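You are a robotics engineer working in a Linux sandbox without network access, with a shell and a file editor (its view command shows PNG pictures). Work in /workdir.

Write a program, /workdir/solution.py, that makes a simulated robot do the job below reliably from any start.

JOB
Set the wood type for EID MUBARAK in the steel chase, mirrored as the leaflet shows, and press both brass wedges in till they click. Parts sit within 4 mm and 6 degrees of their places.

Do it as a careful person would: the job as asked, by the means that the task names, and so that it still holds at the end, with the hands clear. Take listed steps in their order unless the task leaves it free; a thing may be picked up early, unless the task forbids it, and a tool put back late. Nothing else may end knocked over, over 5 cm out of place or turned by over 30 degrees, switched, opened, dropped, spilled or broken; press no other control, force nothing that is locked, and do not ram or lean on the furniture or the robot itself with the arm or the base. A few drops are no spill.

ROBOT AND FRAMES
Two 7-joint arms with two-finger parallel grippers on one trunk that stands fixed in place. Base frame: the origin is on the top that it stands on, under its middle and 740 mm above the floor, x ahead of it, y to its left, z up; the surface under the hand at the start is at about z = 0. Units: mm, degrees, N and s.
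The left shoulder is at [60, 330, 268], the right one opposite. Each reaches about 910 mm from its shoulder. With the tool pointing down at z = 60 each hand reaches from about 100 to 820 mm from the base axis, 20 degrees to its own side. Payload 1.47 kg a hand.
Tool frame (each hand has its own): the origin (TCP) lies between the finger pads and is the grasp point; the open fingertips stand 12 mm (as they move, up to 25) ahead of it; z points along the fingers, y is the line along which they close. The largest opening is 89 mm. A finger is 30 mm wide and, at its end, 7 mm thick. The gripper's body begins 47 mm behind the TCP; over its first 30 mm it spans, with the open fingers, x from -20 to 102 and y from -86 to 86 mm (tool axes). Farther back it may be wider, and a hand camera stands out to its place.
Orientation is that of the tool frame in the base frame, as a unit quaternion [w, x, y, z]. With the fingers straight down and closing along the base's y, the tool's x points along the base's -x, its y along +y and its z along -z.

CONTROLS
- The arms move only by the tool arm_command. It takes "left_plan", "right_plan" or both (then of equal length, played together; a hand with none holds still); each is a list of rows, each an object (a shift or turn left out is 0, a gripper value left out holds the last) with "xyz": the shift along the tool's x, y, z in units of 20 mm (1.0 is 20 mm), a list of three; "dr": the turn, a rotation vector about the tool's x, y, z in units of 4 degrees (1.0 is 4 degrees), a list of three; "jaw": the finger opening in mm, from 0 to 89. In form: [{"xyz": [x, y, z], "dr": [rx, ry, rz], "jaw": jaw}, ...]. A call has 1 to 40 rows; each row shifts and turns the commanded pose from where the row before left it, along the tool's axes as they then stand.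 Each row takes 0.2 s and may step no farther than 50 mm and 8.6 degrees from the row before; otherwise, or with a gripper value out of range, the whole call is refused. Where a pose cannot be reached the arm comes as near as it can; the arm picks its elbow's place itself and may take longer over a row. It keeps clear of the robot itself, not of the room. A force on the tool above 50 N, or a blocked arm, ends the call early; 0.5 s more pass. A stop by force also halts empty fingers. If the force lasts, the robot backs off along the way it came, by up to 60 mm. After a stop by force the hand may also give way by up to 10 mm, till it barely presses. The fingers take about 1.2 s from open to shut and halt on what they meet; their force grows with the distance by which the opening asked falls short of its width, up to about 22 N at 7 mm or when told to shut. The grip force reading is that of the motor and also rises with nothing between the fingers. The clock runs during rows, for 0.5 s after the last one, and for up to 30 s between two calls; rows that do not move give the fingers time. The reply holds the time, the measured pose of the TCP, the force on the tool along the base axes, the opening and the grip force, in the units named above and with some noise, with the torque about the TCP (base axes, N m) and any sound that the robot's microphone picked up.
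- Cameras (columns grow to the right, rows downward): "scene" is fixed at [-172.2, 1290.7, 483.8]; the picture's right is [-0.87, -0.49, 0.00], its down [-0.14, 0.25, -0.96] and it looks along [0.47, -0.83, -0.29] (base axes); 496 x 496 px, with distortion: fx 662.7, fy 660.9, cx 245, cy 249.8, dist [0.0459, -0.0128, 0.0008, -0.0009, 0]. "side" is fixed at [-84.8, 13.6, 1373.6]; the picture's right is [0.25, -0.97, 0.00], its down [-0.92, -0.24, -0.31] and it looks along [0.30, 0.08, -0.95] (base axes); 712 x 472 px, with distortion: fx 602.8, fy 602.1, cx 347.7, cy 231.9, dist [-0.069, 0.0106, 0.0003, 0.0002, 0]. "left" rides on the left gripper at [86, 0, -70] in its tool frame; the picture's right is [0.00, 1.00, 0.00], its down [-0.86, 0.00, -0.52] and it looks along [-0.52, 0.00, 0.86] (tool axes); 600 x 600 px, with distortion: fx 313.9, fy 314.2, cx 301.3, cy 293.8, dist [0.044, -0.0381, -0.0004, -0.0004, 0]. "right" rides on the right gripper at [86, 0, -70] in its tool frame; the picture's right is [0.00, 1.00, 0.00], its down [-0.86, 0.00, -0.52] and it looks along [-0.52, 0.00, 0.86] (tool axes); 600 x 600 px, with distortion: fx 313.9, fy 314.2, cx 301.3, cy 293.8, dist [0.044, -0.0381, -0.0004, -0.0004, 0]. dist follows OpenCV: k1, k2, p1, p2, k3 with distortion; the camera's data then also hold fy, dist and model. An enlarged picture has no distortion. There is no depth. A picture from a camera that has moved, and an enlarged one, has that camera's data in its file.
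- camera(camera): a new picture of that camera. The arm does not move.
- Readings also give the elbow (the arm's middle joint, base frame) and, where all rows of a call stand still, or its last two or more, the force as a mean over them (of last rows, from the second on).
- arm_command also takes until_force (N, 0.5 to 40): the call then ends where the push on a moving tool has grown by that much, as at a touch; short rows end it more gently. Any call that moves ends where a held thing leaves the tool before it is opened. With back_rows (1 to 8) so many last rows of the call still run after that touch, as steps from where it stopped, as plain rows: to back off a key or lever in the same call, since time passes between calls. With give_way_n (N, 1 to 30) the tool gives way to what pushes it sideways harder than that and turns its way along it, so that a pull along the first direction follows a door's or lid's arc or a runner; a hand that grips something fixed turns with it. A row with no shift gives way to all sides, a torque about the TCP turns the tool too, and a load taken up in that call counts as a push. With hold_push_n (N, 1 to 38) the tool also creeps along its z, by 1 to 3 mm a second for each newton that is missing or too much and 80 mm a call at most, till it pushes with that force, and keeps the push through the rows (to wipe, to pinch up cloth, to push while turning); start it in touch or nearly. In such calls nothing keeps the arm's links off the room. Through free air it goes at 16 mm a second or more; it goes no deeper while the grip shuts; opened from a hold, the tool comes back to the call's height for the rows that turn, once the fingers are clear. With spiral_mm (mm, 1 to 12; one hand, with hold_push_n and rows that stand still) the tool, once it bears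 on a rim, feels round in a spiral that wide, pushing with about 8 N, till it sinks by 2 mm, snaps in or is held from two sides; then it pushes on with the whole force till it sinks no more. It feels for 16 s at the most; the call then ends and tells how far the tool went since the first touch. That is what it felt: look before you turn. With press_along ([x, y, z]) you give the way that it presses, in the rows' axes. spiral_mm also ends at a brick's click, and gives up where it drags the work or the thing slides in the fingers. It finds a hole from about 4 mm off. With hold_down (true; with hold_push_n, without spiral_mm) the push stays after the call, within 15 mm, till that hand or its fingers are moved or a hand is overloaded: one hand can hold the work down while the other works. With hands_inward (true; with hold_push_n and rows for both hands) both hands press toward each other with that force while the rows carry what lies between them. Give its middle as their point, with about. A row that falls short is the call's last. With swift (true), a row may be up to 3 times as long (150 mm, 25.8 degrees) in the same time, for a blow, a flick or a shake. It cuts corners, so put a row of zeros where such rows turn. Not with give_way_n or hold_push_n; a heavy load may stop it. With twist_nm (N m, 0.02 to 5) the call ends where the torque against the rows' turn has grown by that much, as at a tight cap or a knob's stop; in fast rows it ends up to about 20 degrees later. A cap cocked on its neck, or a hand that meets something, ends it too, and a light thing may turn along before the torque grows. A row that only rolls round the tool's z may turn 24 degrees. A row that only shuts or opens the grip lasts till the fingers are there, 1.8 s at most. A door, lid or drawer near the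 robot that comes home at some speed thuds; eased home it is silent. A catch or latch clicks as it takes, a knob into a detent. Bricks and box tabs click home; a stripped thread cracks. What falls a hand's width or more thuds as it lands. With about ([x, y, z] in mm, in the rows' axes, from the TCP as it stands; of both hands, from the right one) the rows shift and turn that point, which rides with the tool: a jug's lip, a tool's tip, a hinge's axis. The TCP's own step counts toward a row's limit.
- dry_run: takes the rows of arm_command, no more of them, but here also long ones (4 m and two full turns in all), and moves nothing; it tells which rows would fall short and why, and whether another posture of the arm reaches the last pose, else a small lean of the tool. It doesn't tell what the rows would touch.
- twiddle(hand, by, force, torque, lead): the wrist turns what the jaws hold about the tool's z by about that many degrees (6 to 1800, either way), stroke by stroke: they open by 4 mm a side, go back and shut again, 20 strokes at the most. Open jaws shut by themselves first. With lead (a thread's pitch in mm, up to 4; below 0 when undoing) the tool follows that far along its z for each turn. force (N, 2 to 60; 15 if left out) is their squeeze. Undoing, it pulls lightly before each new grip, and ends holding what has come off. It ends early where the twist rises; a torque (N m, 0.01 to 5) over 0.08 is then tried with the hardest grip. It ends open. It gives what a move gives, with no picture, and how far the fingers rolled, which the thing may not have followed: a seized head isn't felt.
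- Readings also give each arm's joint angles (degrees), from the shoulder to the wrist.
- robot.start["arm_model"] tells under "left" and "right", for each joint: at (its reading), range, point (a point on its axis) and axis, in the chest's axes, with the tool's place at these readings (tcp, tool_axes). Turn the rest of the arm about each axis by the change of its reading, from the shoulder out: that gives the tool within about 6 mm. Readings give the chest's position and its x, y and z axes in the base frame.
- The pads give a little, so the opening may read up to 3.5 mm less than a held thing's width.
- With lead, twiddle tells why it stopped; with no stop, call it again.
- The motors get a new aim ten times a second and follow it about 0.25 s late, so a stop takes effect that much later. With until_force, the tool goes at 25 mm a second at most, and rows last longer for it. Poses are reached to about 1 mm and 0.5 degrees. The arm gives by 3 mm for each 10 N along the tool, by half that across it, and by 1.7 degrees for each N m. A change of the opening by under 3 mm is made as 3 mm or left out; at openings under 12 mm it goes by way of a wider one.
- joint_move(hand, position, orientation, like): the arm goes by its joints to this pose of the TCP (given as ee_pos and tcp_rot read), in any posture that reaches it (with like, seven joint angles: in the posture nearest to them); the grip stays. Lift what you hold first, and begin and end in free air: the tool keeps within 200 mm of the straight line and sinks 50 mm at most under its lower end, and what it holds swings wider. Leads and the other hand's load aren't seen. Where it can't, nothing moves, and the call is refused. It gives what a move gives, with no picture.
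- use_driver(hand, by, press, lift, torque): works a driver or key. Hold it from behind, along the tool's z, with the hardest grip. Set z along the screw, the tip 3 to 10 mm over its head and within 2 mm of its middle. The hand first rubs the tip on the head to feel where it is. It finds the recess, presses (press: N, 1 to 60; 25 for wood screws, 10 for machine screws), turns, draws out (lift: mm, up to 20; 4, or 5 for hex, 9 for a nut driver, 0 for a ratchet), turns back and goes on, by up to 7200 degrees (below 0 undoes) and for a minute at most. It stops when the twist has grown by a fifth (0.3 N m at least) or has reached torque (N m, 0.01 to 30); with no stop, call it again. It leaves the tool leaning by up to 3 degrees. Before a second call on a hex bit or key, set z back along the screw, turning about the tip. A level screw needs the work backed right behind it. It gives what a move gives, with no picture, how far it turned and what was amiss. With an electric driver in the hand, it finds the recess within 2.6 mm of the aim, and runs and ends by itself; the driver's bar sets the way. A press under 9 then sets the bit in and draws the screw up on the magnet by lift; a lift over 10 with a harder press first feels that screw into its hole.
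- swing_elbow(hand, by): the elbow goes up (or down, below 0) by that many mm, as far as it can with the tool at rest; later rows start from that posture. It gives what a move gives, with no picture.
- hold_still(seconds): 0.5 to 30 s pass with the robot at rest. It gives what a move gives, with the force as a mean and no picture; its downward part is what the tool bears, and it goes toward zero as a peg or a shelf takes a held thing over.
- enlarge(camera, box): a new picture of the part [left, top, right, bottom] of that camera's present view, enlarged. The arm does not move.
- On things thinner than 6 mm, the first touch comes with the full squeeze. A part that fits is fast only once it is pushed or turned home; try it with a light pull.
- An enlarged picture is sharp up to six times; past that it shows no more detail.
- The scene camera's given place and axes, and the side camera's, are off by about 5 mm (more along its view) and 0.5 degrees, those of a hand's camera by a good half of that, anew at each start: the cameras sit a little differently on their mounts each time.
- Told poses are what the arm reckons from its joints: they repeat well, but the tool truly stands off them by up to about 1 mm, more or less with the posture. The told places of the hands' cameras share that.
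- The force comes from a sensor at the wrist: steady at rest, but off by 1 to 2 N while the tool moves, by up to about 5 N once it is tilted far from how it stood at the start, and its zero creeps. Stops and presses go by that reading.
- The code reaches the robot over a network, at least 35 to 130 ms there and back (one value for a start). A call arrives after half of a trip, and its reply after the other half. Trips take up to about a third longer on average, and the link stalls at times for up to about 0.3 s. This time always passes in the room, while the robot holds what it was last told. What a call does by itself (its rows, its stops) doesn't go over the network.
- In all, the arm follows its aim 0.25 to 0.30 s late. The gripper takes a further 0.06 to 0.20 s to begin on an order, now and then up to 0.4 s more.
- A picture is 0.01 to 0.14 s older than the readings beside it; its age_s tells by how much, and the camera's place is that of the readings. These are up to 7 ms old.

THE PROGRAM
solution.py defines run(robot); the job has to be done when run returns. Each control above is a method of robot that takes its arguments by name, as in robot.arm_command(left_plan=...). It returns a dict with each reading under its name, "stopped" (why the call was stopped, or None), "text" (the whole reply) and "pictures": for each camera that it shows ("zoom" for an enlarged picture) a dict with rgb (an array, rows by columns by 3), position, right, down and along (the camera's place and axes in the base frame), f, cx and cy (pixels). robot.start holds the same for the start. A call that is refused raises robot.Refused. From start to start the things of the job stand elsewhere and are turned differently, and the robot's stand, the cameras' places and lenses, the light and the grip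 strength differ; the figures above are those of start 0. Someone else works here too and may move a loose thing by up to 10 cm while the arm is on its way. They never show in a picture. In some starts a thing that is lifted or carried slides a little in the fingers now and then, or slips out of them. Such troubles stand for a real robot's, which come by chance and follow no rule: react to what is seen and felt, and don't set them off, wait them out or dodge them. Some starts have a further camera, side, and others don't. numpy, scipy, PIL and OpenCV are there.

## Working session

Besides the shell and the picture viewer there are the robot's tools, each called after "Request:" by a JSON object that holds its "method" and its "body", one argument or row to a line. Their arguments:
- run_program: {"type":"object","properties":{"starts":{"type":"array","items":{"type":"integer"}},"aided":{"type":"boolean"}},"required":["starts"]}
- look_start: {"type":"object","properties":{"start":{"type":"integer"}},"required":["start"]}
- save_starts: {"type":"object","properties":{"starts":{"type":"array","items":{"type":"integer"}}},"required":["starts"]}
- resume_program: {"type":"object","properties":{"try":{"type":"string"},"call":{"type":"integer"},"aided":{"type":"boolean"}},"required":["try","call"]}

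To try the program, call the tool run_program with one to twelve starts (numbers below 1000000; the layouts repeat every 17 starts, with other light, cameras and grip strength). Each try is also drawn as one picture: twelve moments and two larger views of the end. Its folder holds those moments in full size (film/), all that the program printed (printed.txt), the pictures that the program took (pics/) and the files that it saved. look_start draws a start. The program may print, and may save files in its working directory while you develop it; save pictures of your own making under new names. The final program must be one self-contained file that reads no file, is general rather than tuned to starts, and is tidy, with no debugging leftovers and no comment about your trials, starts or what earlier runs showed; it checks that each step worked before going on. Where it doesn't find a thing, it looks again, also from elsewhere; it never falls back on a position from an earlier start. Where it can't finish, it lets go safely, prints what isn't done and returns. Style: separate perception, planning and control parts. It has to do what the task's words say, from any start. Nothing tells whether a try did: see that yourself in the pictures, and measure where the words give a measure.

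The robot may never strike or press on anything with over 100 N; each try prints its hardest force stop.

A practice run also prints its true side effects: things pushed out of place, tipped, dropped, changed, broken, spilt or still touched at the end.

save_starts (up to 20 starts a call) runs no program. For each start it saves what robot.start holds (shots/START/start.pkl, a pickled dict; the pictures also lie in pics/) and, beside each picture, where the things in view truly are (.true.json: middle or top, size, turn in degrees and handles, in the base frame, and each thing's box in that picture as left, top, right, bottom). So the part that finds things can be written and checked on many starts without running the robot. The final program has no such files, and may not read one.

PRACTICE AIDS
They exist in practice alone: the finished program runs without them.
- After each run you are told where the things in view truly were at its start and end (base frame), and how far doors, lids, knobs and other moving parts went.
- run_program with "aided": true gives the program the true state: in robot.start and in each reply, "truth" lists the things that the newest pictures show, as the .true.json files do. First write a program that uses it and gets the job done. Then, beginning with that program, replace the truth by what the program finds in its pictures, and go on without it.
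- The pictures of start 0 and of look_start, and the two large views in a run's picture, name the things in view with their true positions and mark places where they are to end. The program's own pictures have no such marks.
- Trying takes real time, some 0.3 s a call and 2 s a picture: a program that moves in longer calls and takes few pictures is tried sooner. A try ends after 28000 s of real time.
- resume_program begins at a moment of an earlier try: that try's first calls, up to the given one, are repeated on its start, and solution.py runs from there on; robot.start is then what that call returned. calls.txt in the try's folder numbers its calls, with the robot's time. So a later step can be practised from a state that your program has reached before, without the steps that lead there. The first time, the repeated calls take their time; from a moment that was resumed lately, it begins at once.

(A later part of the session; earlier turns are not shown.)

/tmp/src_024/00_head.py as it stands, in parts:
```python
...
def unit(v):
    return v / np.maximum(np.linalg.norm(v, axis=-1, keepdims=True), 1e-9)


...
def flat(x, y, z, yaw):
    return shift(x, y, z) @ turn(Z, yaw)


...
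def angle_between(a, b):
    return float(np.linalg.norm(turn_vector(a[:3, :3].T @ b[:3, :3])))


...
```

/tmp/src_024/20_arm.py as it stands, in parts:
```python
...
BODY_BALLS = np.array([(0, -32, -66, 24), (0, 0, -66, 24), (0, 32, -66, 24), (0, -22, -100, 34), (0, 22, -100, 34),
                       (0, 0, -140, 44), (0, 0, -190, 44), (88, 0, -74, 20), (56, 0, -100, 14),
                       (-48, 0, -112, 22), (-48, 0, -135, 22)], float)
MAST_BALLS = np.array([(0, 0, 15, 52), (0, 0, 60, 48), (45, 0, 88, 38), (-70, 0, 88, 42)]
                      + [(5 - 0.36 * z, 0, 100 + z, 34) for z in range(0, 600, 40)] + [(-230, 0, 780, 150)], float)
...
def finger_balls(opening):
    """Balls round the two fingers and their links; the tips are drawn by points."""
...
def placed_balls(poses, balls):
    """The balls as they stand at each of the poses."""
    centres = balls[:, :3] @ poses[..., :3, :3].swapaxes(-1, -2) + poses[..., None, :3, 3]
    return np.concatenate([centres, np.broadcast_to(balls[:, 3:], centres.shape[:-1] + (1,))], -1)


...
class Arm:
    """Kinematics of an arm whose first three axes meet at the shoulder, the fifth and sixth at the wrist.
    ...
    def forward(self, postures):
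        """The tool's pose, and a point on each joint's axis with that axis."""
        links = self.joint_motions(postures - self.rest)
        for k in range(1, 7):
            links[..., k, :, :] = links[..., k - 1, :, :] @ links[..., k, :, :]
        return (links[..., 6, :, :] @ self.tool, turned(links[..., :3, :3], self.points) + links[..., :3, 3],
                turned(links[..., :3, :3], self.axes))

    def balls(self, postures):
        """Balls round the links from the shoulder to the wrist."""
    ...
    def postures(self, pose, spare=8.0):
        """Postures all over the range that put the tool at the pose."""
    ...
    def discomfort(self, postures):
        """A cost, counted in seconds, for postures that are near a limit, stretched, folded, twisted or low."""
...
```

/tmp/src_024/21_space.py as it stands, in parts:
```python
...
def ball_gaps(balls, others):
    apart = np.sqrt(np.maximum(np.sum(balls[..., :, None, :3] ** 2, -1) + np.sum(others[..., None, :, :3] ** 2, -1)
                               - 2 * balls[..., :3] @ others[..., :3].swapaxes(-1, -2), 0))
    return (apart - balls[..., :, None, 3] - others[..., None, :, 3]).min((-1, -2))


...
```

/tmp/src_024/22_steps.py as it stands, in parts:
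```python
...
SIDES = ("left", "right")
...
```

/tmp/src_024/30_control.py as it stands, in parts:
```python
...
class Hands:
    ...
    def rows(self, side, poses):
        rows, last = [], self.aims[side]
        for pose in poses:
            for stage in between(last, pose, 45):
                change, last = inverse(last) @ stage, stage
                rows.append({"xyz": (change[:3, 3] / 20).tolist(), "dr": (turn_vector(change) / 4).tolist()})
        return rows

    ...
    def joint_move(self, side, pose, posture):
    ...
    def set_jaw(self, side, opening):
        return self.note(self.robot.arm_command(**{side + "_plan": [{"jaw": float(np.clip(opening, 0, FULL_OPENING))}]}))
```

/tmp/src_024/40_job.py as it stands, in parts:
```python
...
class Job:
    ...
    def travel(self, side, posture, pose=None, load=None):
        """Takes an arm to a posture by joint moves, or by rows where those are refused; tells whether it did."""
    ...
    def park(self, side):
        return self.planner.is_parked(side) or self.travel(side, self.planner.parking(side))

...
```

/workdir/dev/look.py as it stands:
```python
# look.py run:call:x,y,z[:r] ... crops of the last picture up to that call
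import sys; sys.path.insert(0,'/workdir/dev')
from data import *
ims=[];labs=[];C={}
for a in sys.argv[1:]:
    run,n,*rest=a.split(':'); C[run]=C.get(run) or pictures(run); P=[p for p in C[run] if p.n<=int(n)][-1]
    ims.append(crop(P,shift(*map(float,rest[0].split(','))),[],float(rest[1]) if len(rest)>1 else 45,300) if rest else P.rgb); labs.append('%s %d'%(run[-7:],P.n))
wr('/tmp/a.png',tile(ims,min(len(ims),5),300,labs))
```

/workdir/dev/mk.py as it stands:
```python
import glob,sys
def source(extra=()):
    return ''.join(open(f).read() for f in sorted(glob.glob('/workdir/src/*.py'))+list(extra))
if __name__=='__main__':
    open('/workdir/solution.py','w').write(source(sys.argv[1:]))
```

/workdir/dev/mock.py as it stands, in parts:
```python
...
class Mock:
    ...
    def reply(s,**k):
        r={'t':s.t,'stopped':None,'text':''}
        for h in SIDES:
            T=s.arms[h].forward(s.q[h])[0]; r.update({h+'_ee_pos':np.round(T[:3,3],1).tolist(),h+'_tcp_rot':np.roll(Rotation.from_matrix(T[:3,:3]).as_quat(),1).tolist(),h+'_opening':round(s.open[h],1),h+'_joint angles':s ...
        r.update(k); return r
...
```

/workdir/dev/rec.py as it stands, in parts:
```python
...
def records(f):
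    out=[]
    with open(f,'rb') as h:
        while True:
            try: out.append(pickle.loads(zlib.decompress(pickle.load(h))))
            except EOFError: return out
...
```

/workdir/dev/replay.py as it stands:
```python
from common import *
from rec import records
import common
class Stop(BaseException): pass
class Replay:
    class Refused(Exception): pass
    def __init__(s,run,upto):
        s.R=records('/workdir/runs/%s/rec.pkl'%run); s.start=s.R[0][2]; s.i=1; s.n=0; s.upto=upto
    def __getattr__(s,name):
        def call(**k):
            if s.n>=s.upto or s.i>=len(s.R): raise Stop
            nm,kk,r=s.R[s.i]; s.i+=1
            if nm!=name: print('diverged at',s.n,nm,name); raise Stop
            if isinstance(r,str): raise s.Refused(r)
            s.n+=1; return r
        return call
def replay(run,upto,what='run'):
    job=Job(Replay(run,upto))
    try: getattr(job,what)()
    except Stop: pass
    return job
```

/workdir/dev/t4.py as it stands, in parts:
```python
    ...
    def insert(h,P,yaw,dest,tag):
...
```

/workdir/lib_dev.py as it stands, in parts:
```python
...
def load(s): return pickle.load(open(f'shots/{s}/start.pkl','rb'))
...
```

```bash
cd /workdir; cat dev/rec.py; cat dev/st.py; python3 dev/look.py 024_start43:147 024_start43:151 024_start43:163 024_start43:168 024_start43:172; ls runs/024_start43 runs/024_start43/film; sed -n '147,162p' runs/024_start43/calls.txt | cut -c1-300
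```

```text
import pickle,zlib
def records(f):
    out=[]
    with open(f,'rb') as h:
        while True:
            try: out.append(pickle.loads(zlib.decompress(pickle.load(h))))
            except EOFError: return out
def shots(f):
    """(call number, side, shot, last readings) of a recording"""
    out=[]; n=0
    for name,k,r in records(f):
        if isinstance(r,str): continue
        if name=='start':
            last=r; out+=[(0,s,r['pictures'][s],r) for s in('left','right')]; continue
        n+=1
        if name in('camera','enlarge'):
            if k['camera'] in('left','right'): out.append((n,k['camera'],list(r['pictures'].values())[0],last))
        elif 't' in r and name!='dry_run': last=r
    return out
# state of an old run at a call, in the current code's classes
import sys,importlib.util; sys.path.insert(0,'/workdir/dev')
from data import *
from replay import Replay,Stop
def state(run,n):
    spec=importlib.util.spec_from_file_location('old','/workdir/runs/%s/solution.py'%run); old=importlib.util.module_from_spec(spec); spec.loader.exec_module(old)
    R=Replay(run,n); oj=old.Job(R)
    try: oj.run()
    except Stop: pass
    job=Job(R); S,O=job.scene,oj.scene
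    S.leaflet,S.chase,S.boards,S.table_points,S.last_seen,S.bumps=O.leaflet,O.chase,O.boards,O.table_points,O.last_seen,O.bumps
    for p in O.parts:
        q=Part(p.kind,p.pose,p.sure); q.held,q.felt=p.held,p.felt; q.slot=next((SLOTS[k] for k,s in enumerate(old.SLOTS) if s is p.slot),None); S.parts.append(q)
    job.hands.note(oj.hands.reply); job.hands.aims,job.hands.mounts=oj.hands.aims,oj.hands.mounts
    return job
runs/024_start43:
calls.txt
film
film.png
log.txt
pics
printed.txt
rec.pkl
solution.py

runs/024_start43/film:
00_0s.png
01_26s.png
02_66s.png
03_90s.png
04_114s.png
05_144s.png
06_217s.png
07_273s.png
08_341s.png
09_428s.png
10_597s.png
11_681s.png
147 225.2 s enlarge
148 230.0 s joint_move
149 233.1 s joint_move
150 234.2 s hold_still
151 234.3 s enlarge
152 234.6 s dry_run
153 235.9 s arm_command
154 239.5 s arm_command
155 241.7 s arm_command
156 242.8 s arm_command
157 243.7 s arm_command
158 246.6 s joint_move
159 249.1 s joint_move
160 251.4 s joint_move
161 252.2 s arm_command
162 253.4 s hold_still
```

View /tmp/a.png

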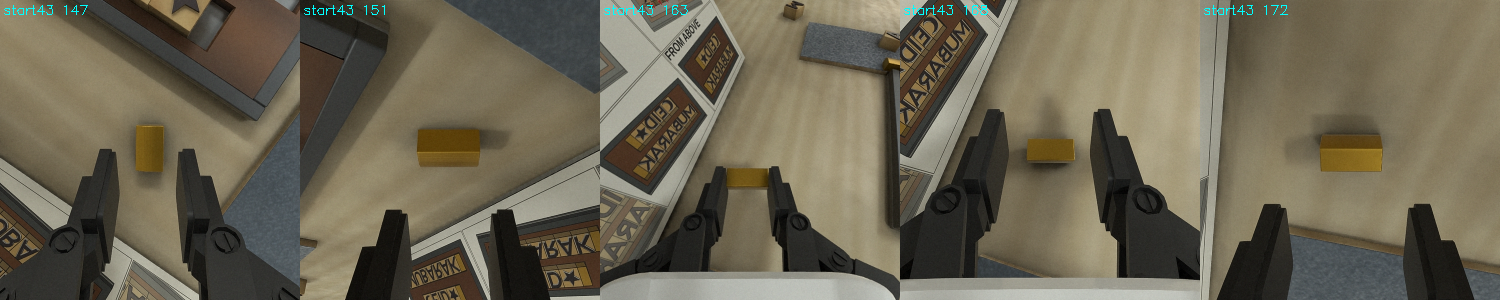

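```bash
cd /workdir; cat > dev/j1.py <<'E'
import sys; sys.path.insert(0,'/workdir/dev')
from data import *
R=[r for r in records('runs/024_start43/rec.pkl')]
start=R[0][2]; arm=Arm(start,'left'); n=0; last=start
print(arm.limits)
for name,k,r in R[1:]:
    if not isinstance(r,str): n+=1
    if name=='joint_move' and 157<=n<=160:
        q0=np.array(last['left_joint angles']); like=np.array(k['like'])
        print(n,'REFUSED' if isinstance(r,str) else r['text'][:700]); print('  from',q0.round(),'like',like.round())
        q1=like if isinstance(r,str) else np.array(r['left_joint angles'])
        for s in np.linspace(0,1,9):
            q=q0+s*(q1-q0); T=arm.forward(q)[0]; b=arm.balls(q); h=placed_balls(T,BODY_BALLS)
            i=(b[:,2]-b[:,3]).argmin(); j=(h[:,2]-h[:,3]).argmin()
            print('   %.2f tool'%s,T[:3,3].round(),'z',T[:3,2].round(2),'arm low',i,b[i,:3].round(),(b[i,2]-b[i,3]).round(),'hand low',j,(h[j,2]-h[j,3]).round())
    if not isinstance(r,str) and 't' in r and name!='dry_run': last=r
E
python3 dev/j1.py
```

```text
[[-175. -116. -175.   -3. -175.  -95. -175.]
 [ 175.  118.  175.  181.  175.  178.  175.]]
158 t: 246.6
left_ee_pos: [182.5, 53.4, 172.6]
left_tcp_rot: [-0.202, 0.093, 0.753, -0.619]
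left_contact_force: [-0.2, -0.2, -0.7]
left_torque: [0.08, -0.03, 0.08]
left_opening: 33.6
left_gripper_force: 24.9
left_joint angles: [-59.2, 75.0, 67.6, 146.1, -164.9, -31.9, -23.0]
left_elbow: [249.0, 553.1, 325.1]
right_ee_pos: [121.2, -675.2, 326.0]
right_tcp_rot: [0.001, 0.932, -0.362, 0.0]
right_contact_force: [0.1, 0.4, -0.3]
right_torque: [-0.05, 0.0, 0.01]
right_opening: 42.0
right_gripper_force: 0.1
right_joint angles: [-79.3, -25.0, -0.5, 125.0, -0.2, 80.0, -37.2]
right_elbow: [45.0, -255.1, 556.0]
chest position: [-0.1, 0.0, 268.1]
chest axes: [[1.0, 0.0, 0.0], [0.0, 1.0, 0.0], [0.0, 0.0, 1.0
  from [ -17.   10.   14.  137. -123.  -28. -109.] like [ -25.   40.   31.  155. -113.  -60.  -80.]
   0.00 tool [438. 190. 105.] z [ 0.29 -0.42 -0.86] arm low 1 [ 82. 258. 268.] 206.0 hand low 7 104.0
   0.12 tool [388. 175.  61.] z [ 0.12 -0.47 -0.87] arm low 11 [406. 347. 253.] 203.0 hand low 7 68.0
   0.25 tool [338. 156.  36.] z [-0.04 -0.54 -0.84] arm low 11 [396. 337. 211.] 161.0 hand low 7 50.0
   0.38 tool [291. 134.  29.] z [-0.18 -0.61 -0.77] arm low 11 [384. 324. 177.] 127.0 hand low 2 37.0
   0.50 tool [250. 111.  39.] z [-0.28 -0.69 -0.67] arm low 11 [370. 308. 154.] 104.0 hand low 2 35.0
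   0.62 tool [219.  89.  61.] z [-0.36 -0.76 -0.55] arm low 11 [358. 291. 141.] 91.0 hand low 2 46.0
   0.75 tool [198.  71.  93.] z [-0.4  -0.82 -0.41] arm low 11 [349. 275. 139.] 89.0 hand low 2 68.0
   0.88 tool [186.  59. 132.] z [-0.42 -0.86 -0.28] arm low 11 [344. 262. 147.] 97.0 hand low 2 96.0
   1.00 tool [182.  53. 173.] z [-0.42 -0.9  -0.15] arm low 11 [343. 255. 164.] 114.0 hand low 2 128.0
158 REFUSED
  from [ -59.   75.   68.  146. -165.  -32.  -23.] like [-95.  66.  76. 156. -15.  15. -85.]
   0.00 tool [182.  53. 173.] z [-0.42 -0.9  -0.15] arm low 11 [343. 255. 164.] 114.0 hand low 2 128.0
   0.12 tool [246.  36. 205.] z [-0.2  -0.97 -0.11] arm low 11 [343. 274. 172.] 122.0 hand low 2 158.0
   0.25 tool [316.  37. 218.] z [ 0.02 -0.99 -0.13] arm low 11 [341. 291. 180.] 130.0 hand low 2 174.0
   0.38 tool [380.  55. 213.] z [ 0.19 -0.96 -0.2 ] arm low 11 [338. 308. 187.] 137.0 hand low 2 176.0
   0.50 tool [429.  85. 193.] z [ 0.31 -0.9  -0.3 ] arm low 10 [386. 344. 190.] 140.0 hand low 2 166.0
   0.62 tool [459. 120. 165.] z [ 0.35 -0.85 -0.4 ] arm low 10 [373. 368. 182.] 132.0 hand low 2 149.0
   0.75 tool [468. 154. 135.] z [ 0.33 -0.81 -0.48] arm low 10 [356. 389. 176.] 126.0 hand low 9 130.0
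   0.88 tool [460. 181. 111.] z [ 0.28 -0.81 -0.52] arm low 10 [334. 404. 172.] 122.0 hand low 9 107.0
   1.00 tool [442. 199.  98.] z [ 0.22 -0.84 -0.5 ] arm low 10 [310. 414. 172.] 122.0 hand low 9 90.0
159 t: 249.1
left_ee_pos: [536.2, 189.9, 309.9]
left_tcp_rot: [0.19, -0.274, 0.712, -0.618]
left_contact_force: [-0.1, -0.5, -1.0]
left_torque: [0.09, 0.03, 0.13]
left_opening: 33.6
left_gripper_force: 24.7
left_joint angles: [-87.7, 61.1, 84.3, 140.4, -89.2, -16.4, -72.6]
left_elbow: [122.0, 587.0, 405.2]
right_ee_pos: [121.3, -675.1, 326.1]
right_tcp_rot: [0.001, 0.932, -0.362, 0.0]
right_contact_force: [0.0, 0.4, -0.3]
right_torque: [-0.05, -0.01, 0.01]
right_opening: 42.0
right_gripper_force: 0.1
right_joint angles: [-79.3, -25.1, -0.5, 125.0, -0.2, 80.0, -37.2]
right_elbow: [45.0, -255.1, 556.0]
chest position: [-0.1, 0.0, 268.1]
chest axes: [[1.0, 0.0, 0.0], [0.0, 1.0, 0.0], [0.0, 0.0, 1.0
  from [ -59.   75.   68.  146. -165.  -32.  -23.] like [-88.  62.  85. 140. -90. -15. -72.]
   0.00 tool [182.  53. 173.] z [-0.42 -0.9  -0.15] arm low 11 [343. 255. 164.] 114.0 hand low 2 128.0
   0.12 tool [229.  48. 195.] z [-0.28 -0.95 -0.13] arm low 11 [355. 273. 177.] 127.0 hand low 2 149.0
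   0.25 tool [278.  49. 216.] z [-0.14 -0.98 -0.12] arm low 11 [364. 291. 190.] 140.0 hand low 2 169.0
   0.38 tool [327.  57. 236.] z [ 0.   -0.99 -0.11] arm low 11 [372. 309. 204.] 154.0 hand low 2 188.0
   0.50 tool [375.  71. 254.] z [ 0.14 -0.98 -0.11] arm low 11 [378. 327. 218.] 168.0 hand low 2 206.0
   0.62 tool [421.  93. 271.] z [ 0.28 -0.95 -0.12] arm low 11 [383. 345. 232.] 182.0 hand low 2 223.0
   0.75 tool [464. 120. 285.] z [ 0.4  -0.91 -0.13] arm low 11 [386. 363. 246.] 196.0 hand low 2 238.0
   0.88 tool [502. 153. 298.] z [ 0.51 -0.85 -0.14] arm low 1 [135. 322. 268.] 206.0 hand low 2 252.0
   1.00 tool [536. 189. 310.] z [ 0.61 -0.78 -0.16] arm low 1 [135. 327. 268.] 206.0 hand low 2 265.0
160 t: 251.4
left_ee_pos: [441.6, 199.0, 97.2]
left_tcp_rot: [0.305, 0.688, -0.525, 0.397]
left_contact_force: [-0.5, -0.5, -0.9]
left_torque: [0.09, 0.0, 0.12]
left_opening: 33.6
left_gripper_force: 25.0
left_joint angles: [-94.8, 66.2, 75.7, 155.7, -16.4, 14.5, -83.9]
left_elbow: [88.2, 607.0, 374.0]
right_ee_pos: [121.2, -675.2, 326.1]
right_tcp_rot: [0.001, 0.932, -0.362, 0.0]
right_contact_force: [0.2, 0.3, -0.3]
right_torque: [-0.04, 0.01, 0.01]
right_opening: 42.0
right_gripper_force: 0.1
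right_joint angles: [-79.3, -25.1, -0.5, 125.0, -0.2, 80.0, -37.2]
right_elbow: [45.0, -255.1, 556.0]
chest position: [-0.1, 0.0, 268.1]
chest axes: [[1.0, 0.0, 0.0], [0.0, 1.0, 0.0], [0.0, 0.0, 1.0]]
  from [-88.  61.  84. 140. -89. -16. -73.] like [-95.  66.  76. 156. -15.  15. -85.]
   0.00 tool [536. 189. 310.] z [ 0.61 -0.78 -0.16] arm low 1 [135. 327. 268.] 206.0 hand low 2 265.0
   0.12 tool [546. 202. 284.] z [ 0.63 -0.74 -0.23] arm low 1 [135. 328. 268.] 206.0 hand low 2 245.0
   0.25 tool [550. 213. 254.] z [ 0.62 -0.72 -0.31] arm low 10 [409. 435. 252.] 202.0 hand low 2 222.0
   0.38 tool [547. 220. 222.] z [ 0.6  -0.71 -0.38] arm low 10 [396. 435. 234.] 184.0 hand low 2 198.0
   0.50 tool [537. 224. 189.] z [ 0.55 -0.71 -0.45] arm low 10 [381. 434. 218.] 168.0 hand low 2 174.0
   0.62 tool [520. 224. 159.] z [ 0.48 -0.72 -0.5 ] arm low 10 [364. 431. 203.] 153.0 hand low 2 151.0
   0.75 tool [498. 219. 133.] z [ 0.4  -0.75 -0.52] arm low 10 [347. 427. 190.] 140.0 hand low 2 132.0
   0.88 tool [471. 211. 112.] z [ 0.31 -0.79 -0.52] arm low 10 [329. 421. 179.] 129.0 hand low 9 108.0
   1.00 tool [442. 199.  97.] z [ 0.23 -0.84 -0.5 ] arm low 10 [310. 415. 171.] 121.0 hand low 9 90.0
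```

```bash
cd /workdir; cat > dev/j2.py <<'E'
import sys,glob,pickle,os; sys.path.insert(0,'/workdir/dev')
from data import *
try: D=pickle.load(open('/tmp/jm.pkl','rb'))
except Exception: D={}
for f in sorted(glob.glob('runs/0[123]*/rec.pkl')):
    run=f.split('/')[1]
    if run in D or run[:3]<'012': continue
    R=records(f); start=R[0][2]; n=0; last=start; out=[]
    for name,k,r in R[1:]:
        if not isinstance(r,str): n+=1
        if name=='joint_move':
            s=k['hand']; o='left' if s=='right' else 'right'
            out.append(dict(n=n,side=s,q0=np.array(last[s+'_joint angles']),like=np.array(k['like']),pos=k['position'],quat=k['orientation'],q1=None if isinstance(r,str) else np.array(r[s+'_joint angles']),other=np.array(last[o+'_joint angles']),open=last[s+'_opening'],dt=None if isinstance(r,str) else r['t'],t0=last['t'],msg=r if isinstance(r,str) else r['stopped']))
        if not isinstance(r,str) and 't' in r and name!='dry_run': last=r
    D[run]=({k:v for k,v in start.items() if k!='pictures'},out)
pickle.dump(D,open('/tmp/jm.pkl','wb'))
tot=0;dev=[]
for run,(start,out) in D.items():
    arms={s:Arm(start,s) for s in SIDES}
    for m in out:
        if m['q1'] is None: continue
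        tot+=1; d=np.abs(m['q1']-m['like']).max(); dev.append(d)
        if d>12:
            a=arms[m['side']]; S=np.linspace(0,1,30)[:,None]
            lo=[placed_balls(a.forward(m['q0']+S*(q-m['q0']))[0],np.vstack([BODY_BALLS,finger_balls(m['open'])])) for q in (m['like'],m['q1'])]
            lo=[(b[...,2]-b[...,3]).min().round() for b in lo]
            print(run[:3],run[9:],m['n'],m['side'][0],'d%3.0f'%d,'like',m['like'].round().astype(int),'got',m['q1'].round().astype(int),'low',lo[0],lo[1])
dev=np.array(dev); print(tot,[(t,(dev>t).sum()) for t in (3,6,9,12,20,30)])
E
python3 dev/j2.py
```

```text
Traceback (most recent call last):
  File "/workdir/dev/j2.py", line 15, in <module>
    D[run]=({k:v for k,v in start.items() if k!='pictures'},out)
    ~^^^^^
TypeError: 'tuple' object does not support item assignment
```

```bash
cd /workdir; sed -i 's#/tmp/jm.pkl#/tmp/jm2.pkl#g' dev/j2.py; python3 dev/j2.py
```

```text
013 10 41 r d 19 like [ 22   2  13 117   0  61 -16] got [  4   2  32 117  -1  62 -15] low 84.0 84.0
013 10 42 r d 18 like [ 21   2  11 108   1  71  10] got [  3   2  30 108   0  71  10] low 189.0 189.0
013 10 111 r d 16 like [ 83   0 -29 135  42  21 100] got [ 67   0 -13 135  42  21  99] low 86.0 86.0
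013 10 462 r d 13 like [ 37  -1   0 123   4  60 -11] got [ 50  -2 -12 123   4  60 -11] low 83.0 83.0
013 4 86 l d 23 like [ 29  -1 -20 138 -12  55 149] got [  6  -1   3 138 -11  55 148] low 79.0 80.0
013 6 85 l d 13 like [ -8   3   5 131  -8  60 -22] got [  5   4  -8 131  -7  60 -22] low 83.0 83.0
013 8 149 l d 13 like [ -6  -2  12 140  15  53  41] got [  8  -2  -1 140  15  53  41] low 78.0 78.0
013 8 238 l d 28 like [ 36  -1   6 136   0  60  -1] got [ 64  -1 -23 136  -1  60   0] low 82.0 82.0
013 9 156 l d 20 like [  2   2   7 130   0  58  47] got [ 21   2 -12 130   1  57  47] low 73.0 73.0
013 9 207 l d 14 like [ 19   0   4 126  -7  64 -24] got [ 33   0 -10 126  -7  64 -25] low 82.0 82.0
014 1 2 l d 18 like [ 22   3  24 129 -13  60 -36] got [ 40   2   6 129 -12  60 -36] low 108.0 108.0
015 11 175 l d 17 like [ 58  -1  26 139   1  41 -19] got [ 75  -1   9 140   0  41 -18] low 82.0 82.0
015 11 372 l d 22 like [ 82  -1 -35 133   2  46 136] got [ 60  -1 -13 133   2  46 136] low 117.0 116.0
015 13 30 l d 16 like [-13  -1   7 107  -7  77  97] got [-29  -1  23 107  -7  77  97] low 269.0 269.0
015 13 335 l d 13 like [  2   4 -25 131  11  59  24] got [-11   3 -12 131  10  59  25] low 90.0 90.0
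015 4 378 r d 12 like [ 26   3   1 136 -27  62 -35] got [ 38   4 -11 136 -26  62 -36] low 72.0 72.0
015 4 390 r d 22 like [ 17  -2  14 143 -32  57 -42] got [ 38  -2  -8 143 -33  57 -42] low 72.0 72.0
015 8 301 l d 29 like [ 36  -1   6 136   0  60  -1] got [ 65  -1 -23 136  -1  60   0] low 82.0 82.0
020 19 150 r d 13 like [  8   2   4 125  -1  53 -33] got [ 21   2  -8 125  -1  53 -33] low 83.0 83.0
020 19 374 l d 16 like [ 11  -1   0 138   0  43 -60] got [ 26  -1 -15 138   0  43 -60] low 82.0 82.0
020 19 409 l d 25 like [ 61  -1 -13 134   2  46 136] got [ 36  -1  11 134   3  46 136] low 113.0 114.0
020 24 25 r d 13 like [ 73   4 -14  98  14  73 -59] got [ 60   4  -2  97  13  73 -58] low 310.0 310.0
020 26 239 l d 14 like [ 19   0   4 126  -7  64 -25] got [ 34   0 -10 126  -7  64 -25] low 82.0 82.0
020 26 334 r d 16 like [ 29  -2  34 138  16  31 140] got [ 44  -2  18 138  15  31 140] low 114.0 114.0
020 27 196 r d 14 like [ 29  -3  11 139  18  36 -64] got [ 42  -2  -3 139  17  36 -64] low 83.0 83.0
020 27 266 l d 15 like [ 66   2   9 133   1  59   3] got [ 51   2  24 134   0  59   3] low 80.0 81.0
020 27 419 r d 28 like [ -1  -1  -7 139  -2  41  81] got [-29  -1  21 140  -2  41  81] low 57.0 58.0
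020 27 444 r d 13 like [ 52   4  -6 129   3  50  44] got [ 39   4   7 128   2  50  45] low 108.0 108.0
020 29 471 l d 13 like [ 11   2 -12 130 -17  49 100] got [ -2   2   1 130 -18  49 100] low 91.0 91.0
022 24 50 l d 67 like [ -80  -25    0  125    0   80 -112] got [ -13  -14  -15  126    9   71 -111] low 215.0 215.0
022 24 340 l d 17 like [  22    2    7  136    6   51 -156] got [  38    3  -10  136    7   51 -157] low 70.0 70.0
022 24 459 l d 12 like [  65   -3  -13  140  -21   35 -112] got [  52   -3   -1  140  -20   35 -113] low 105.0 105.0
023 12 13 r d 91 like [  27  -84   10   97   -5   57 -133] got [102 -43  48  91 -95 112 -96] low 344.0 344.0
023 24 439 l d 36 like [ 21   1  57 132 -12  62 -28] got [ 56   0  21 132 -11  61 -29] low 95.0 98.0
024 33 108 l d 23 like [ 15  -2 -25 140  18  62 -23] got [ -8  -2  -2 140  18  63 -24] low 57.0 57.0
024 36 280 l d 14 like [ 57  -1  13 137 -11  55 -32] got [ 71  -1  -1 138 -12  55 -31] low 77.0 77.0
024 36 352 l d 14 like [ 12  -1   3 124   8  57  66] got [ 26  -1 -12 124   8  57  67] low 83.0 83.0
024 36 407 l d 16 like [  9  -1   2 138   0  43 -61] got [ -8  -1  18 138   1  43 -61] low 82.0 82.0
024 37 46 l d 22 like [  5   0 -10 135  12  56  35] got [ 27   1 -32 135  12  56  35] low 82.0 82.0
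024 38 299 r d 13 like [ 14   2   9 123  -9  65 -25] got [ 27   3  -4 122  -8  65 -26] low 84.0 84.0
024 41 137 l d 19 like [ 23  -2  20 137  17  36 -60] got [  4  -2  39 137  18  37 -61] low 82.0 82.0
024 42 198 l d 23 like [ 29  -2 -22 139  14  53  42] got [  6  -2   0 140  15  53  41] low 78.0 77.0
024 42 286 l d 25 like [ 16   1 -27 129  14  61  -2] got [ -8   1  -2 130  14  61  -1] low 86.0 86.0
024 43 158 l d 57 like [ -25   40   31  155 -113  -60  -80] got [ -59   75   68  146 -165  -32  -23] low 43.0 -7.0
2577 [(3, np.int64(595)), (6, np.int64(157)), (9, np.int64(72)), (12, np.int64(44)), (20, np.int64(15)), (30, np.int64(4))]
```

```bash
cd /workdir; cat > dev/j3.py <<'E'
import sys,glob,pickle,os; sys.path.insert(0,'/workdir/dev')
from data import *
D=pickle.load(open('/tmp/jm2.pkl','rb')); rows=[]
for run,(start,out) in D.items():
    arms={s:Arm(start,s) for s in SIDES}
    for m in out:
        a=arms[m['side']]; q=m['like']; b=a.balls(q); h=placed_balls(a.forward(q)[0],BODY_BALLS); fh=placed_balls(a.forward(q)[0],np.vstack([BODY_BALLS,finger_balls(m['open'])]))
        outer=np.vstack([h,b[-4:]])
        g=[ball_gaps(outer,b[:4]),ball_gaps(b[-6:],a.column),ball_gaps(fh,a.column),ball_gaps(h[:5].repeat(1,0),b[4:10]),ball_gaps(h[7:],b[4:10]),ball_gaps(np.vstack([fh,b[4:]]),MAST_BALLS)]
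        if m['q1'] is None: st='refused'
        else:
            d=np.abs(m['q1']-q); d[[0,2]]=np.abs((m['q1']-q)[[0,2]].sum()) if abs(q[1])<6 else d[[0,2]]
            st='ok' if d.max()<12 else 'other'
        rows.append((st,run,m['n'],q,np.array(g),float(a.discomfort(q)),m['q1']))
ok=[r for r in rows if r[0]=='ok']; G=np.array([r[4] for r in ok]); Q=np.array([r[6] for r in ok])
print(len(ok),'gaps pct',np.percentile(G,[0,0.2,1,5],axis=0).round()); print('disc',np.percentile([r[5] for r in ok],[50,90,95,99,100]).round(1))
print('q pct',np.percentile(Q,[0,0.5,2,98,99.5,100],axis=0).round())
for r in rows:
    if r[0]=='other' or r[0]=='ok' and r[3][5]<-45: print(r[0],r[1],r[2],r[3].round().astype(int),r[4].round(),round(r[5],1))
E
python3 dev/j3.py
```

```text
2574 gaps pct [[ -4.  32.  24.  89.  80.   9.]
 [  5.  65.  28. 105.  89.  15.]
 [ 31. 105.  55. 118. 102.  22.]
 [ 82. 143. 132. 138. 116.  54.]]
disc [ 0.1  1.7  3.3  9.9 19.5]
q pct [[-151.  -82. -149.   44. -163.  -70. -166.]
 [-115.  -73. -107.   48. -149.  -57. -152.]
 [ -81.  -63.  -70.   58.  -96.  -35. -144.]
 [ 107.   62.   74.  160.   97.   96.  144.]
 [ 127.   68.   89.  165.  151.  105.  150.]
 [ 144.   84.  107.  172.  164.  125.  164.]]
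ok 012_start0 188 [ 96 -36 -43 162 148 -50  84] [ 50.  98.  28. 134. 131. 197.] 10.5
ok 012_start0 482 [ 99 -37 -45 162 147 -51 -93] [ 42.  98.  48. 133. 102. 193.] 10.6
ok 012_start0 523 [ 124   49  -85  121 -125  -67   17] [211. 266. 242. 106. 105.  57.] 8.5
ok 012_start2 40 [ -11   20  -44  138 -142  -55  -30] [122. 203. 107. 123. 105. 353.] 6.3
ok 012_start2 41 [  -3    5  -48  133 -156  -65  -11] [ 98. 233. 107. 109. 100. 294.] 9.2
ok 012_start2 48 [ 89  22  -9 143 164 -59 -11] [ 67. 174.  32. 118. 106.  11.] 10.1
ok 012_start2 189 [105 -73 -66 166 113 -50   8] [ 47.  73.  98. 129. 120. 198.] 12.1
ok 012_start5 95 [ 139  -44  -54  162  137  -56 -126] [ 45. 109.  51. 124.  98. 118.] 10.5
ok 012_start5 216 [ -52  -42   63  156 -135  -57 -114] [ 21. 136.  90. 124.  96. 109.] 8.1
ok 012_start5 370 [132 -46 -55 162 136 -59  26] [ 62. 111.  45. 118. 115. 143.] 10.8
ok 012_start5 427 [ 97 -41 -39 166 149 -52  -2] [ 32.  81.  28. 127. 116. 181.] 13.3
ok 015_start13 106 [ 35 -31 -51 156 148 -50 -15] [ 82. 126.  70. 130. 114. 333.] 7.7
ok 015_start16 267 [ 76 -29 -55 155 151 -53  24] [ 36. 132.  24. 125. 120. 267.] 8.3
ok 015_start8 23 [ 53 -26 -55 153 150 -46 -30] [ 95. 133.  69. 135. 114. 330.] 7.0
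ok 020_start17 108 [ -55  -26   60  151 -149  -47  -16] [ 22. 145.  68. 133. 117. 194.] 6.4
ok 020_start17 268 [  89  -33  -39  161  153  -48 -102] [ 40.  98.  46. 135. 106. 201.] 10.5
ok 020_start17 465 [  -4  -30   44  158 -152  -48   20] [  6. 112.  59. 132. 124. 139.] 8.8
ok 020_start18 265 [ -34   -5  -15  146 -162  -45 -123] [117. 160.  94. 137. 113. 262.] 7.9
ok 020_start19 35 [  19   15   20  131 -113  -68  -44] [149. 250. 222. 105.  87. 118.] 6.9
ok 020_start19 37 [  11   18    4  135 -122  -67  -36] [125. 232. 181. 106.  90. 172.] 7.0
ok 020_start19 39 [   3   20   -6  137 -129  -66  -29] [108. 215. 150. 107.  93. 229.] 7.0
ok 020_start19 41 [  -3   22  -13  139 -134  -66  -25] [ 97. 204. 127. 107.  95. 266.] 7.1
ok 020_start19 43 [ -10   24  -26  143 -142  -65  -18] [ 84. 186.  82. 108.  97. 308.] 7.4
ok 020_start19 45 [  -8   24  -17  135 -149  -59  -12] [111. 213. 109. 117. 106. 314.] 6.9
ok 020_start19 47 [  -3   11  -20  133 -154  -70   -1] [ 97. 236. 112. 100.  96. 329.] 9.8
ok 020_start19 49 [  -9   18  -30  140 -152  -68   -6] [ 82. 203.  75. 105.  98. 339.] 8.8
ok 020_start22 76 [ 126  -31  -48  159  149  -48 -143] [ 47. 111.  53. 132. 113. 113.] 8.6
ok 020_start22 566 [125 -26 -57 158 149 -57   8] [ 44. 118.  36. 120. 113. 130.] 9.8
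ok 020_start22 577 [ 86 -37 -32 165 156 -50 -12] [ 30.  84.  28. 129. 115. 187.] 13.2
other 022_start24 50 [ -80  -25    0  125    0   80 -112] [202. 270. 259. 145. 158. 162.] 0.0
other 023_start12 13 [  27  -84   10   97   -5   57 -133] [245. 279. 481. 165. 181. 121.] 0.2
ok 023_start24 83 [-108   22 -151  161 -156  -61   87] [ 22. 110.  26. 119. 119.  27.] 17.4
ok 023_start24 510 [-10  33  96 148  98 -58  65] [ 38. 138. 194. 123. 122.  78.] 6.9
ok 023_start24 511 [-44  78  92 115 157 -56 109] [168. 257. 238. 125. 124. 222.] 9.9
ok 024_start33 233 [ -72  -32   58  154 -152  -53  -58] [  2. 133.  26. 128. 102. 164.] 8.3
ok 024_start34 380 [-109  -15   86  161 -115  -66   19] [ 28. 119. 112. 108. 106. 231.] 11.9
ok 024_start35 401 [ 47 -39 -71 147 151 -48 119] [117. 160.  94. 134. 132. 389.] 6.9
ok 024_start36 166 [-103  -33   72  154 -148  -52  -60] [ 10. 131.  25. 130. 103. 199.] 7.9
ok 024_start39 337 [125 -26 -57 158 150 -56   8] [ 44. 118.  35. 121. 113. 130.] 9.7
ok 024_start39 347 [ 87 -36 -32 164 156 -50 -12] [ 31.  85.  31. 130. 115. 186.] 13.0
ok 024_start42 32 [ 49 -25 -53 154 152 -46 147] [ 92. 130.  64. 136. 132. 330.] 7.3
other 024_start43 158 [ -25   40   31  155 -113  -60  -80] [ 53. 129. 122. 120.  91.  95.] 6.9
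```

```bash
cd /workdir; cat dev/resume.py dev/snap.py; cat > /tmp/exp.py <<'E'

def _run(robot):
    job = Job(robot); hands, planner = job.hands, job.planner
    job.scene.leaflet = flat(590, 90, 0, -90)
    arm = planner.arms['left']
    job.park('right')
    def go(q, tag):
        q = np.array(q, float); t = hands.reply['t']; q0 = hands.postures['left']
        stop = hands.joint_move('left', arm.forward(q)[0], q)
        print(tag, q.astype(int), stop, 'got', hands.postures['left'].round().astype(int), 'dev %.0f dt %.1f maxj %.0f' % (np.abs(hands.postures['left'] - q).max(), hands.reply['t'] - t, np.abs(hands.postures['left'] - q0).max()))
    like = np.array([-25, 40, 31, 155, -113, -60, -80.])
    home = np.array([-20, -10, 10, 125, -113, -10, -80.])
    job.travel('left', home)
    go(home, 'home')
    for tag, d in (('same', {}), ('q7', {6: -20}), ('q7', {6: -140}), ('q6', {5: -45}), ('q4', {3: 145}), ('q5', {4: -90}), ('q5', {4: -135}), ('q2', {1: 25})):
        q = like.copy()
        for k, v in d.items(): q[k] = v
        go(q, tag); job.travel('left', home)
    go(like + [0, -8, 0, -8, 0, 10, 0], 'near'); go(like, 'then like')
E
python3 dev/mk.py dev/wrap.py /tmp/exp.py; head -20 runs/024_start43/calls.txt; grep -m1 "find_leaflet" runs/024_start43/log.txt
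```

```text
def _resumed(robot):
    st = _pickle.load(open('/workdir/state.pkl', 'rb')); now = robot.start; robot.start = st['start']
    job = Job(robot); job.hands.note(robot.hold_still(seconds=0.5)); job.hands.aims = {s: job.hands.tool(s) for s in SIDES}; job.hands.mounts = st['mounts']
    S = job.scene; S.leaflet, S.chase, S.boards, S.table_points, S.last_seen = st['leaflet'], st['chase'], st['boards'], st['points'], st['last']
    for kind, pose, sure, k, held in st['parts']:
        p = Part(kind, pose, sure); p.slot = None if k is None else SLOTS[k]; S.parts.append(p)
    return job
def _run(robot):
    job = _resumed(robot)
    try: EXPERIMENT(job)
    except CannotFinish as e: print('cannot', e)
    job.let_go()
# snap.py RUN CALL : the job's state at that call, for dev/resume.py
import sys,pickle,importlib.util; sys.path.insert(0,'/workdir/dev')
from replay import Replay,Stop
run,n=sys.argv[1],int(sys.argv[2])
spec=importlib.util.spec_from_file_location('old','/workdir/runs/%s/solution.py'%run); old=importlib.util.module_from_spec(spec); spec.loader.exec_module(old)
R=Replay(run,n); job=old.Job(R)
try: job.run()
except Stop: pass
S=job.scene; idx=lambda p: next((k for k,s in enumerate(old.SLOTS) if s is p.slot),None)
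pickle.dump(dict(start=R.start,leaflet=S.leaflet,chase=S.chase,boards=S.boards,points=S.table_points,mounts=job.hands.mounts,last=getattr(S,'last_seen',{}),
   parts=[(p.kind,p.pose,p.sure,idx(p),p.held) for p in S.parts]),open('/workdir/state.pkl','wb'))
print(R.n,[(p.kind,idx(p),p.held) for p in S.parts])
1 2.4 s enlarge
2 3.8 s enlarge
3 4.4 s enlarge
4 5.0 s enlarge
5 5.6 s enlarge
6 6.2 s enlarge
7 6.7 s enlarge
8 7.9 s enlarge
9 8.4 s enlarge
10 8.9 s enlarge
11 9.5 s enlarge
12 13.5 s joint_move
13 15.6 s joint_move
14 16.7 s hold_still
15 16.8 s camera
16 17.4 s enlarge
17 18.2 s enlarge
18 18.9 s enlarge
19 19.5 s enlarge
20 20.3 s enlarge
   0    0.0   < find_leaflet => [pic pic] [1.4s] 
```

Request:
{"method": "resume_program", "body": {
  "try": "024_start43",
  "call": 0
}}

```text
refused: call: 1 to 442 in that try
```

```bash
cd /workdir; python3 dev/snap.py 024_start43 1; python3 - <<'E'
s=open('/tmp/exp.py').read()
s=s.replace("def _run(robot):\n    job = Job(robot); hands","def EXPERIMENT(job):\n    hands").replace("    job.scene.leaflet = flat(590, 90, 0, -90)\n","")
open('/tmp/exp.py','w').write(s)
E
python3 dev/mk.py dev/wrap.py dev/resume.py /tmp/exp.py
```

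```text
1 [('wedge', None, False)]
```

Request:
{"method": "resume_program", "body": {
  "try": "024_start43",
  "call": 1
}}

```text
start 43: the program ran to its end; ended at 56 s after 29 calls; force stops 0; side effects: none; picture: runs/025_start43/film.png
truly, at the start (base frame, mm): steel type chase middle [324.0, 94.0, 8.0], turned -88.0 degrees; crescent type block middle [155.0, 41.0, 12.0], turned -95.0 degrees; letter e type block middle [443.0, 130.0, 12.0], turned 133.0 degrees; letter i type block middle [205.0, 22.0, 12.0], turned 44.0 degrees; letter d type block middle [305.0, 302.0, 20.0], turned -170.0 degrees; star type block middle [383.0, 436.0, 12.0], turned 66.0 degrees; letter m type block middle [458.0, -263.0, 12.0], turned 63.0 degrees; letter u type block middle [164.0, 280.0, 12.0], turned 156.0 degrees; letter b type block middle [113.0, -172.0, 12.0], turned -91.0 degrees; letter a type block middle [272.0, -148.0, 20.0], turned -104.0 degrees; letter r type block middle [204.0, 148.0, 12.0], turned -155.0 degrees; letter a type block middle [136.0, 115.0, 12.0], turned 47.0 degrees; letter k type block middle [187.0, 444.0, 12.0], turned -167.0 degrees; brass wedge middle [489.0, 315.0, 12.0], turned 0.0 degrees; brass wedge middle [274.0, -71.0, 16.0], turned -89.0 degrees; type board middle [309.0, -122.0, 4.0], turned -90.0 degrees
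truly, at the end (base frame, mm): steel type chase middle [324.0, 94.0, 8.0], turned -88.0 degrees; crescent type block middle [155.0, 41.0, 12.0], turned -95.0 degrees; letter e type block middle [443.0, 130.0, 12.0], turned 133.0 degrees; letter i type block middle [205.0, 22.0, 12.0], turned 44.0 degrees; letter d type block middle [305.0, 302.0, 20.0], turned -170.0 degrees; star type block middle [383.0, 436.0, 12.0], turned 66.0 degrees; letter m type block middle [458.0, -263.0, 12.0], turned 63.0 degrees; letter u type block middle [164.0, 280.0, 12.0], turned 156.0 degrees; letter b type block middle [113.0, -172.0, 12.0], turned -91.0 degrees; letter a type block middle [272.0, -148.0, 20.0], turned -104.0 degrees; letter r type block middle [204.0, 148.0, 12.0], turned -155.0 degrees; letter a type block middle [136.0, 115.0, 12.0], turned 47.0 degrees; letter k type block middle [187.0, 444.0, 12.0], turned -167.0 degrees; brass wedge middle [489.0, 315.0, 12.0], turned 0.0 degrees; brass wedge middle [274.0, -71.0, 16.0], turned -89.0 degrees; type board middle [309.0, -122.0, 4.0], turned -90.0 degrees
home [ -20  -10   10  125 -113  -10  -80] None got [ -20  -10   10  126 -109  -10  -84] dev 4 dt 0.8 maxj 0
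same [ -25   40   31  155 -113  -60  -80] None got [ -59   75   67  146 -163  -32  -24] dev 56 dt 2.7 maxj 85
q7 [ -25   40   31  155 -113  -60  -20] refused got [ -21  -10   11  126 -110  -10  -83] dev 63 dt 0.0 maxj 0
q7 [ -25   40   31  155 -113  -60 -140] None got [ -58   73   65  147 -160  -32  -88] dev 52 dt 2.8 maxj 83
q6 [ -25   40   31  155 -113  -45  -80] None got [ -24   40   30  155 -113  -45  -80] dev 0 dt 2.6 maxj 50
q4 [ -25   40   31  145 -113  -60  -80] refused got [ -18  -10    8  126 -110  -10  -83] dev 50 dt 0.0 maxj 0
q5 [-25  40  31 155 -90 -60 -80] None got [-25  40  31 156 -90 -60 -80] dev 0 dt 1.8 maxj 50
q5 [ -25   40   31  155 -135  -60  -80] None got [ -55   69   64  150 -170  -44  -32] dev 48 dt 3.6 maxj 80
q2 [ -25   25   31  155 -113  -60  -80] None got [ -25   24   31  155 -113  -60  -80] dev 1 dt 1.8 maxj 49
near [ -25   32   31  147 -113  -50  -80] None got [ -25   31   30  148 -112  -50  -81] dev 1 dt 1.6 maxj 41
then like [ -25   40   31  155 -113  -60  -80] None got [ -25   40   31  155 -113  -60  -80] dev 0 dt 1.0 maxj 10
sim 56 s, real 52 s, 27 calls
```

```bash
cd /workdir; cat > dev/j4.py <<'E'
import sys,glob,pickle,os; sys.path.insert(0,'/workdir/dev')
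from data import *
def stats(a,q0,q1):
    S=np.linspace(0,1,41)[:,None]; Q=q0+S*(q1-q0); T=a.forward(Q)[0]; P=T[:,:3,3]
    w=unit(P[-1]-P[0]); ast=np.linalg.norm(P-P[0]-np.outer(np.clip((P-P[0])@w,0,(P[-1]-P[0])@w),w),axis=1).max()
    b=a.balls(Q); h=placed_balls(T,np.vstack([BODY_BALLS,finger_balls(50)]))
    return 'dip %4.0f astray %4.0f z %4.0f>%4.0f self %4.0f col %4.0f mast %4.0f turn %3.0f'%(min(P[0,2],P[-1,2])-P[:,2].min(),ast,P[0,2],P[-1,2],ball_gaps(np.concatenate([h,b[:,-4:]],1),b[:,:4]).min(),ball_gaps(np.concatenate([h,b[:,-6:]],1),a.column).min(),ball_gaps(np.concatenate([h,b[:,4:]],1),MAST_BALLS).min(),angle_between(T[0],T[-1]))
if __name__=='__main__':
  R=records('runs/025_start43/rec.pkl'); st=pickle.load(open('state.pkl','rb'))['start']; a=Arm(st,'left'); last=None
  for name,k,r in R[1:]:
    if name=='joint_move' and k['hand']=='left':
        q0=np.array(last['left_joint angles']); like=np.array(k['like'])
        if like[0]==-25:
            print(like.astype(int),'REFUSED' if isinstance(r,str) else 'dt %.1f'%(r['t']-last['t']),stats(a,q0,like))
            if not isinstance(r,str) and np.abs(r['left_joint angles']-like).max()>10: print('      got',stats(a,q0,np.array(r['left_joint angles'])))
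    if not isinstance(r,str) and 't' in r and name!='dry_run': last=r
  q0=np.array([-17,10,14,137,-123,-28,-109.]); print(stats(a,q0,np.array([-25,40,31,155,-113,-60,-80.]))); print(stats(a,q0,np.array([-59,75,68,146,-165,-32,-23.])))
E
python3 dev/j4.py
```

```text
[ -25   40   31  155 -113  -60  -80] dt 2.7 dip   75 astray  151 z  348> 173 self   53 col  122 mast   90 turn 118
      got dip  146 astray  219 z  348> 173 self   59 col  122 mast   91 turn 118
[ -25   40   31  155 -113  -60  -20] REFUSED dip   74 astray  150 z  348> 173 self   80 col  127 mast   89 turn 144
[ -25   40   31  155 -113  -60 -140] dt 2.8 dip   73 astray  150 z  349> 173 self   80 col  127 mast  101 turn 108
      got dip  143 astray  216 z  349> 174 self   60 col  131 mast   97 turn 108
[ -25   40   31  155 -113  -45  -80] dt 2.6 dip   45 astray  141 z  348> 106 self   84 col  127 mast   80 turn 106
[ -25   40   31  145 -113  -60  -80] REFUSED dip   51 astray  126 z  348> 163 self   93 col  156 mast  153 turn 110
[-25  40  31 155 -90 -60 -80] dt 1.8 dip   49 astray  120 z  349> 163 self   96 col  127 mast  162 turn 114
[ -25   40   31  155 -135  -60  -80] dt 3.6 dip   86 astray  171 z  349> 169 self   10 col   44 mast   72 turn 124
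      got dip  127 astray  210 z  349> 169 self   29 col   44 mast   72 turn 124
[ -25   25   31  155 -113  -60  -80] dt 1.8 dip   47 astray  120 z  347> 174 self   53 col  122 mast  120 turn 104
[ -25   32   31  147 -113  -50  -80] dt 1.6 dip   22 astray  106 z  347> 127 self  108 col  158 mast  158 turn  96
[ -25   40   31  155 -113  -60  -80] dt 1.0 dip    0 astray    5 z  127> 173 self   53 col  122 mast   90 turn  23
dip   25 astray   58 z  104> 173 self   53 col  122 mast   90 turn  90
dip   75 astray  114 z  104> 174 self   61 col  113 mast   89 turn  89
```

```bash
cd /workdir; cat > /tmp/exp.py <<'E'

def EXPERIMENT(job):
    hands, planner = job.hands, job.planner
    arm = planner.arms['left']
    job.park('right'); hands.set_jaw('left', 34)
    def go(q, tag, show=True):
        q = np.array(q, float); t = hands.reply['t']; q0 = hands.postures['left']
        stop = hands.joint_move('left', arm.forward(q)[0], q)
        if show: print(tag, q.astype(int), stop, 'got', hands.postures['left'].round().astype(int), 'dev %.0f dt %.1f maxj %.0f' % (np.abs(hands.postures['left'] - q).max(), hands.reply['t'] - t, np.abs(hands.postures['left'] - q0).max()))
    like = np.array([-25, 40, 31, 155, -113, -60, -80.])
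    q0 = np.array([-17, 10, 14, 137, -123, -28, -109.])
    home = np.array([-20, -10, 10, 125, -113, -10, -80.])
    for tag, d0, d1 in (('same', {}, {}), ('start higher', {1: 5}, {}), ('start higher', {1: 0}, {}), ('q2', {}, {1: 35}), ('q6', {}, {5: -55}), ('q6', {}, {5: -65}), ('q5', {}, {4: -105}), ('q4', {}, {3: 150})):
        a, b = q0.copy(), like.copy()
        for k, v in d0.items(): a[k] = v
        for k, v in d1.items(): b[k] = v
        job.travel('left', home); job.travel('left', a); go(b, tag)
    job.travel('left', home)
E
python3 dev/mk.py dev/wrap.py dev/resume.py /tmp/exp.py
```

```text
(no output)
```

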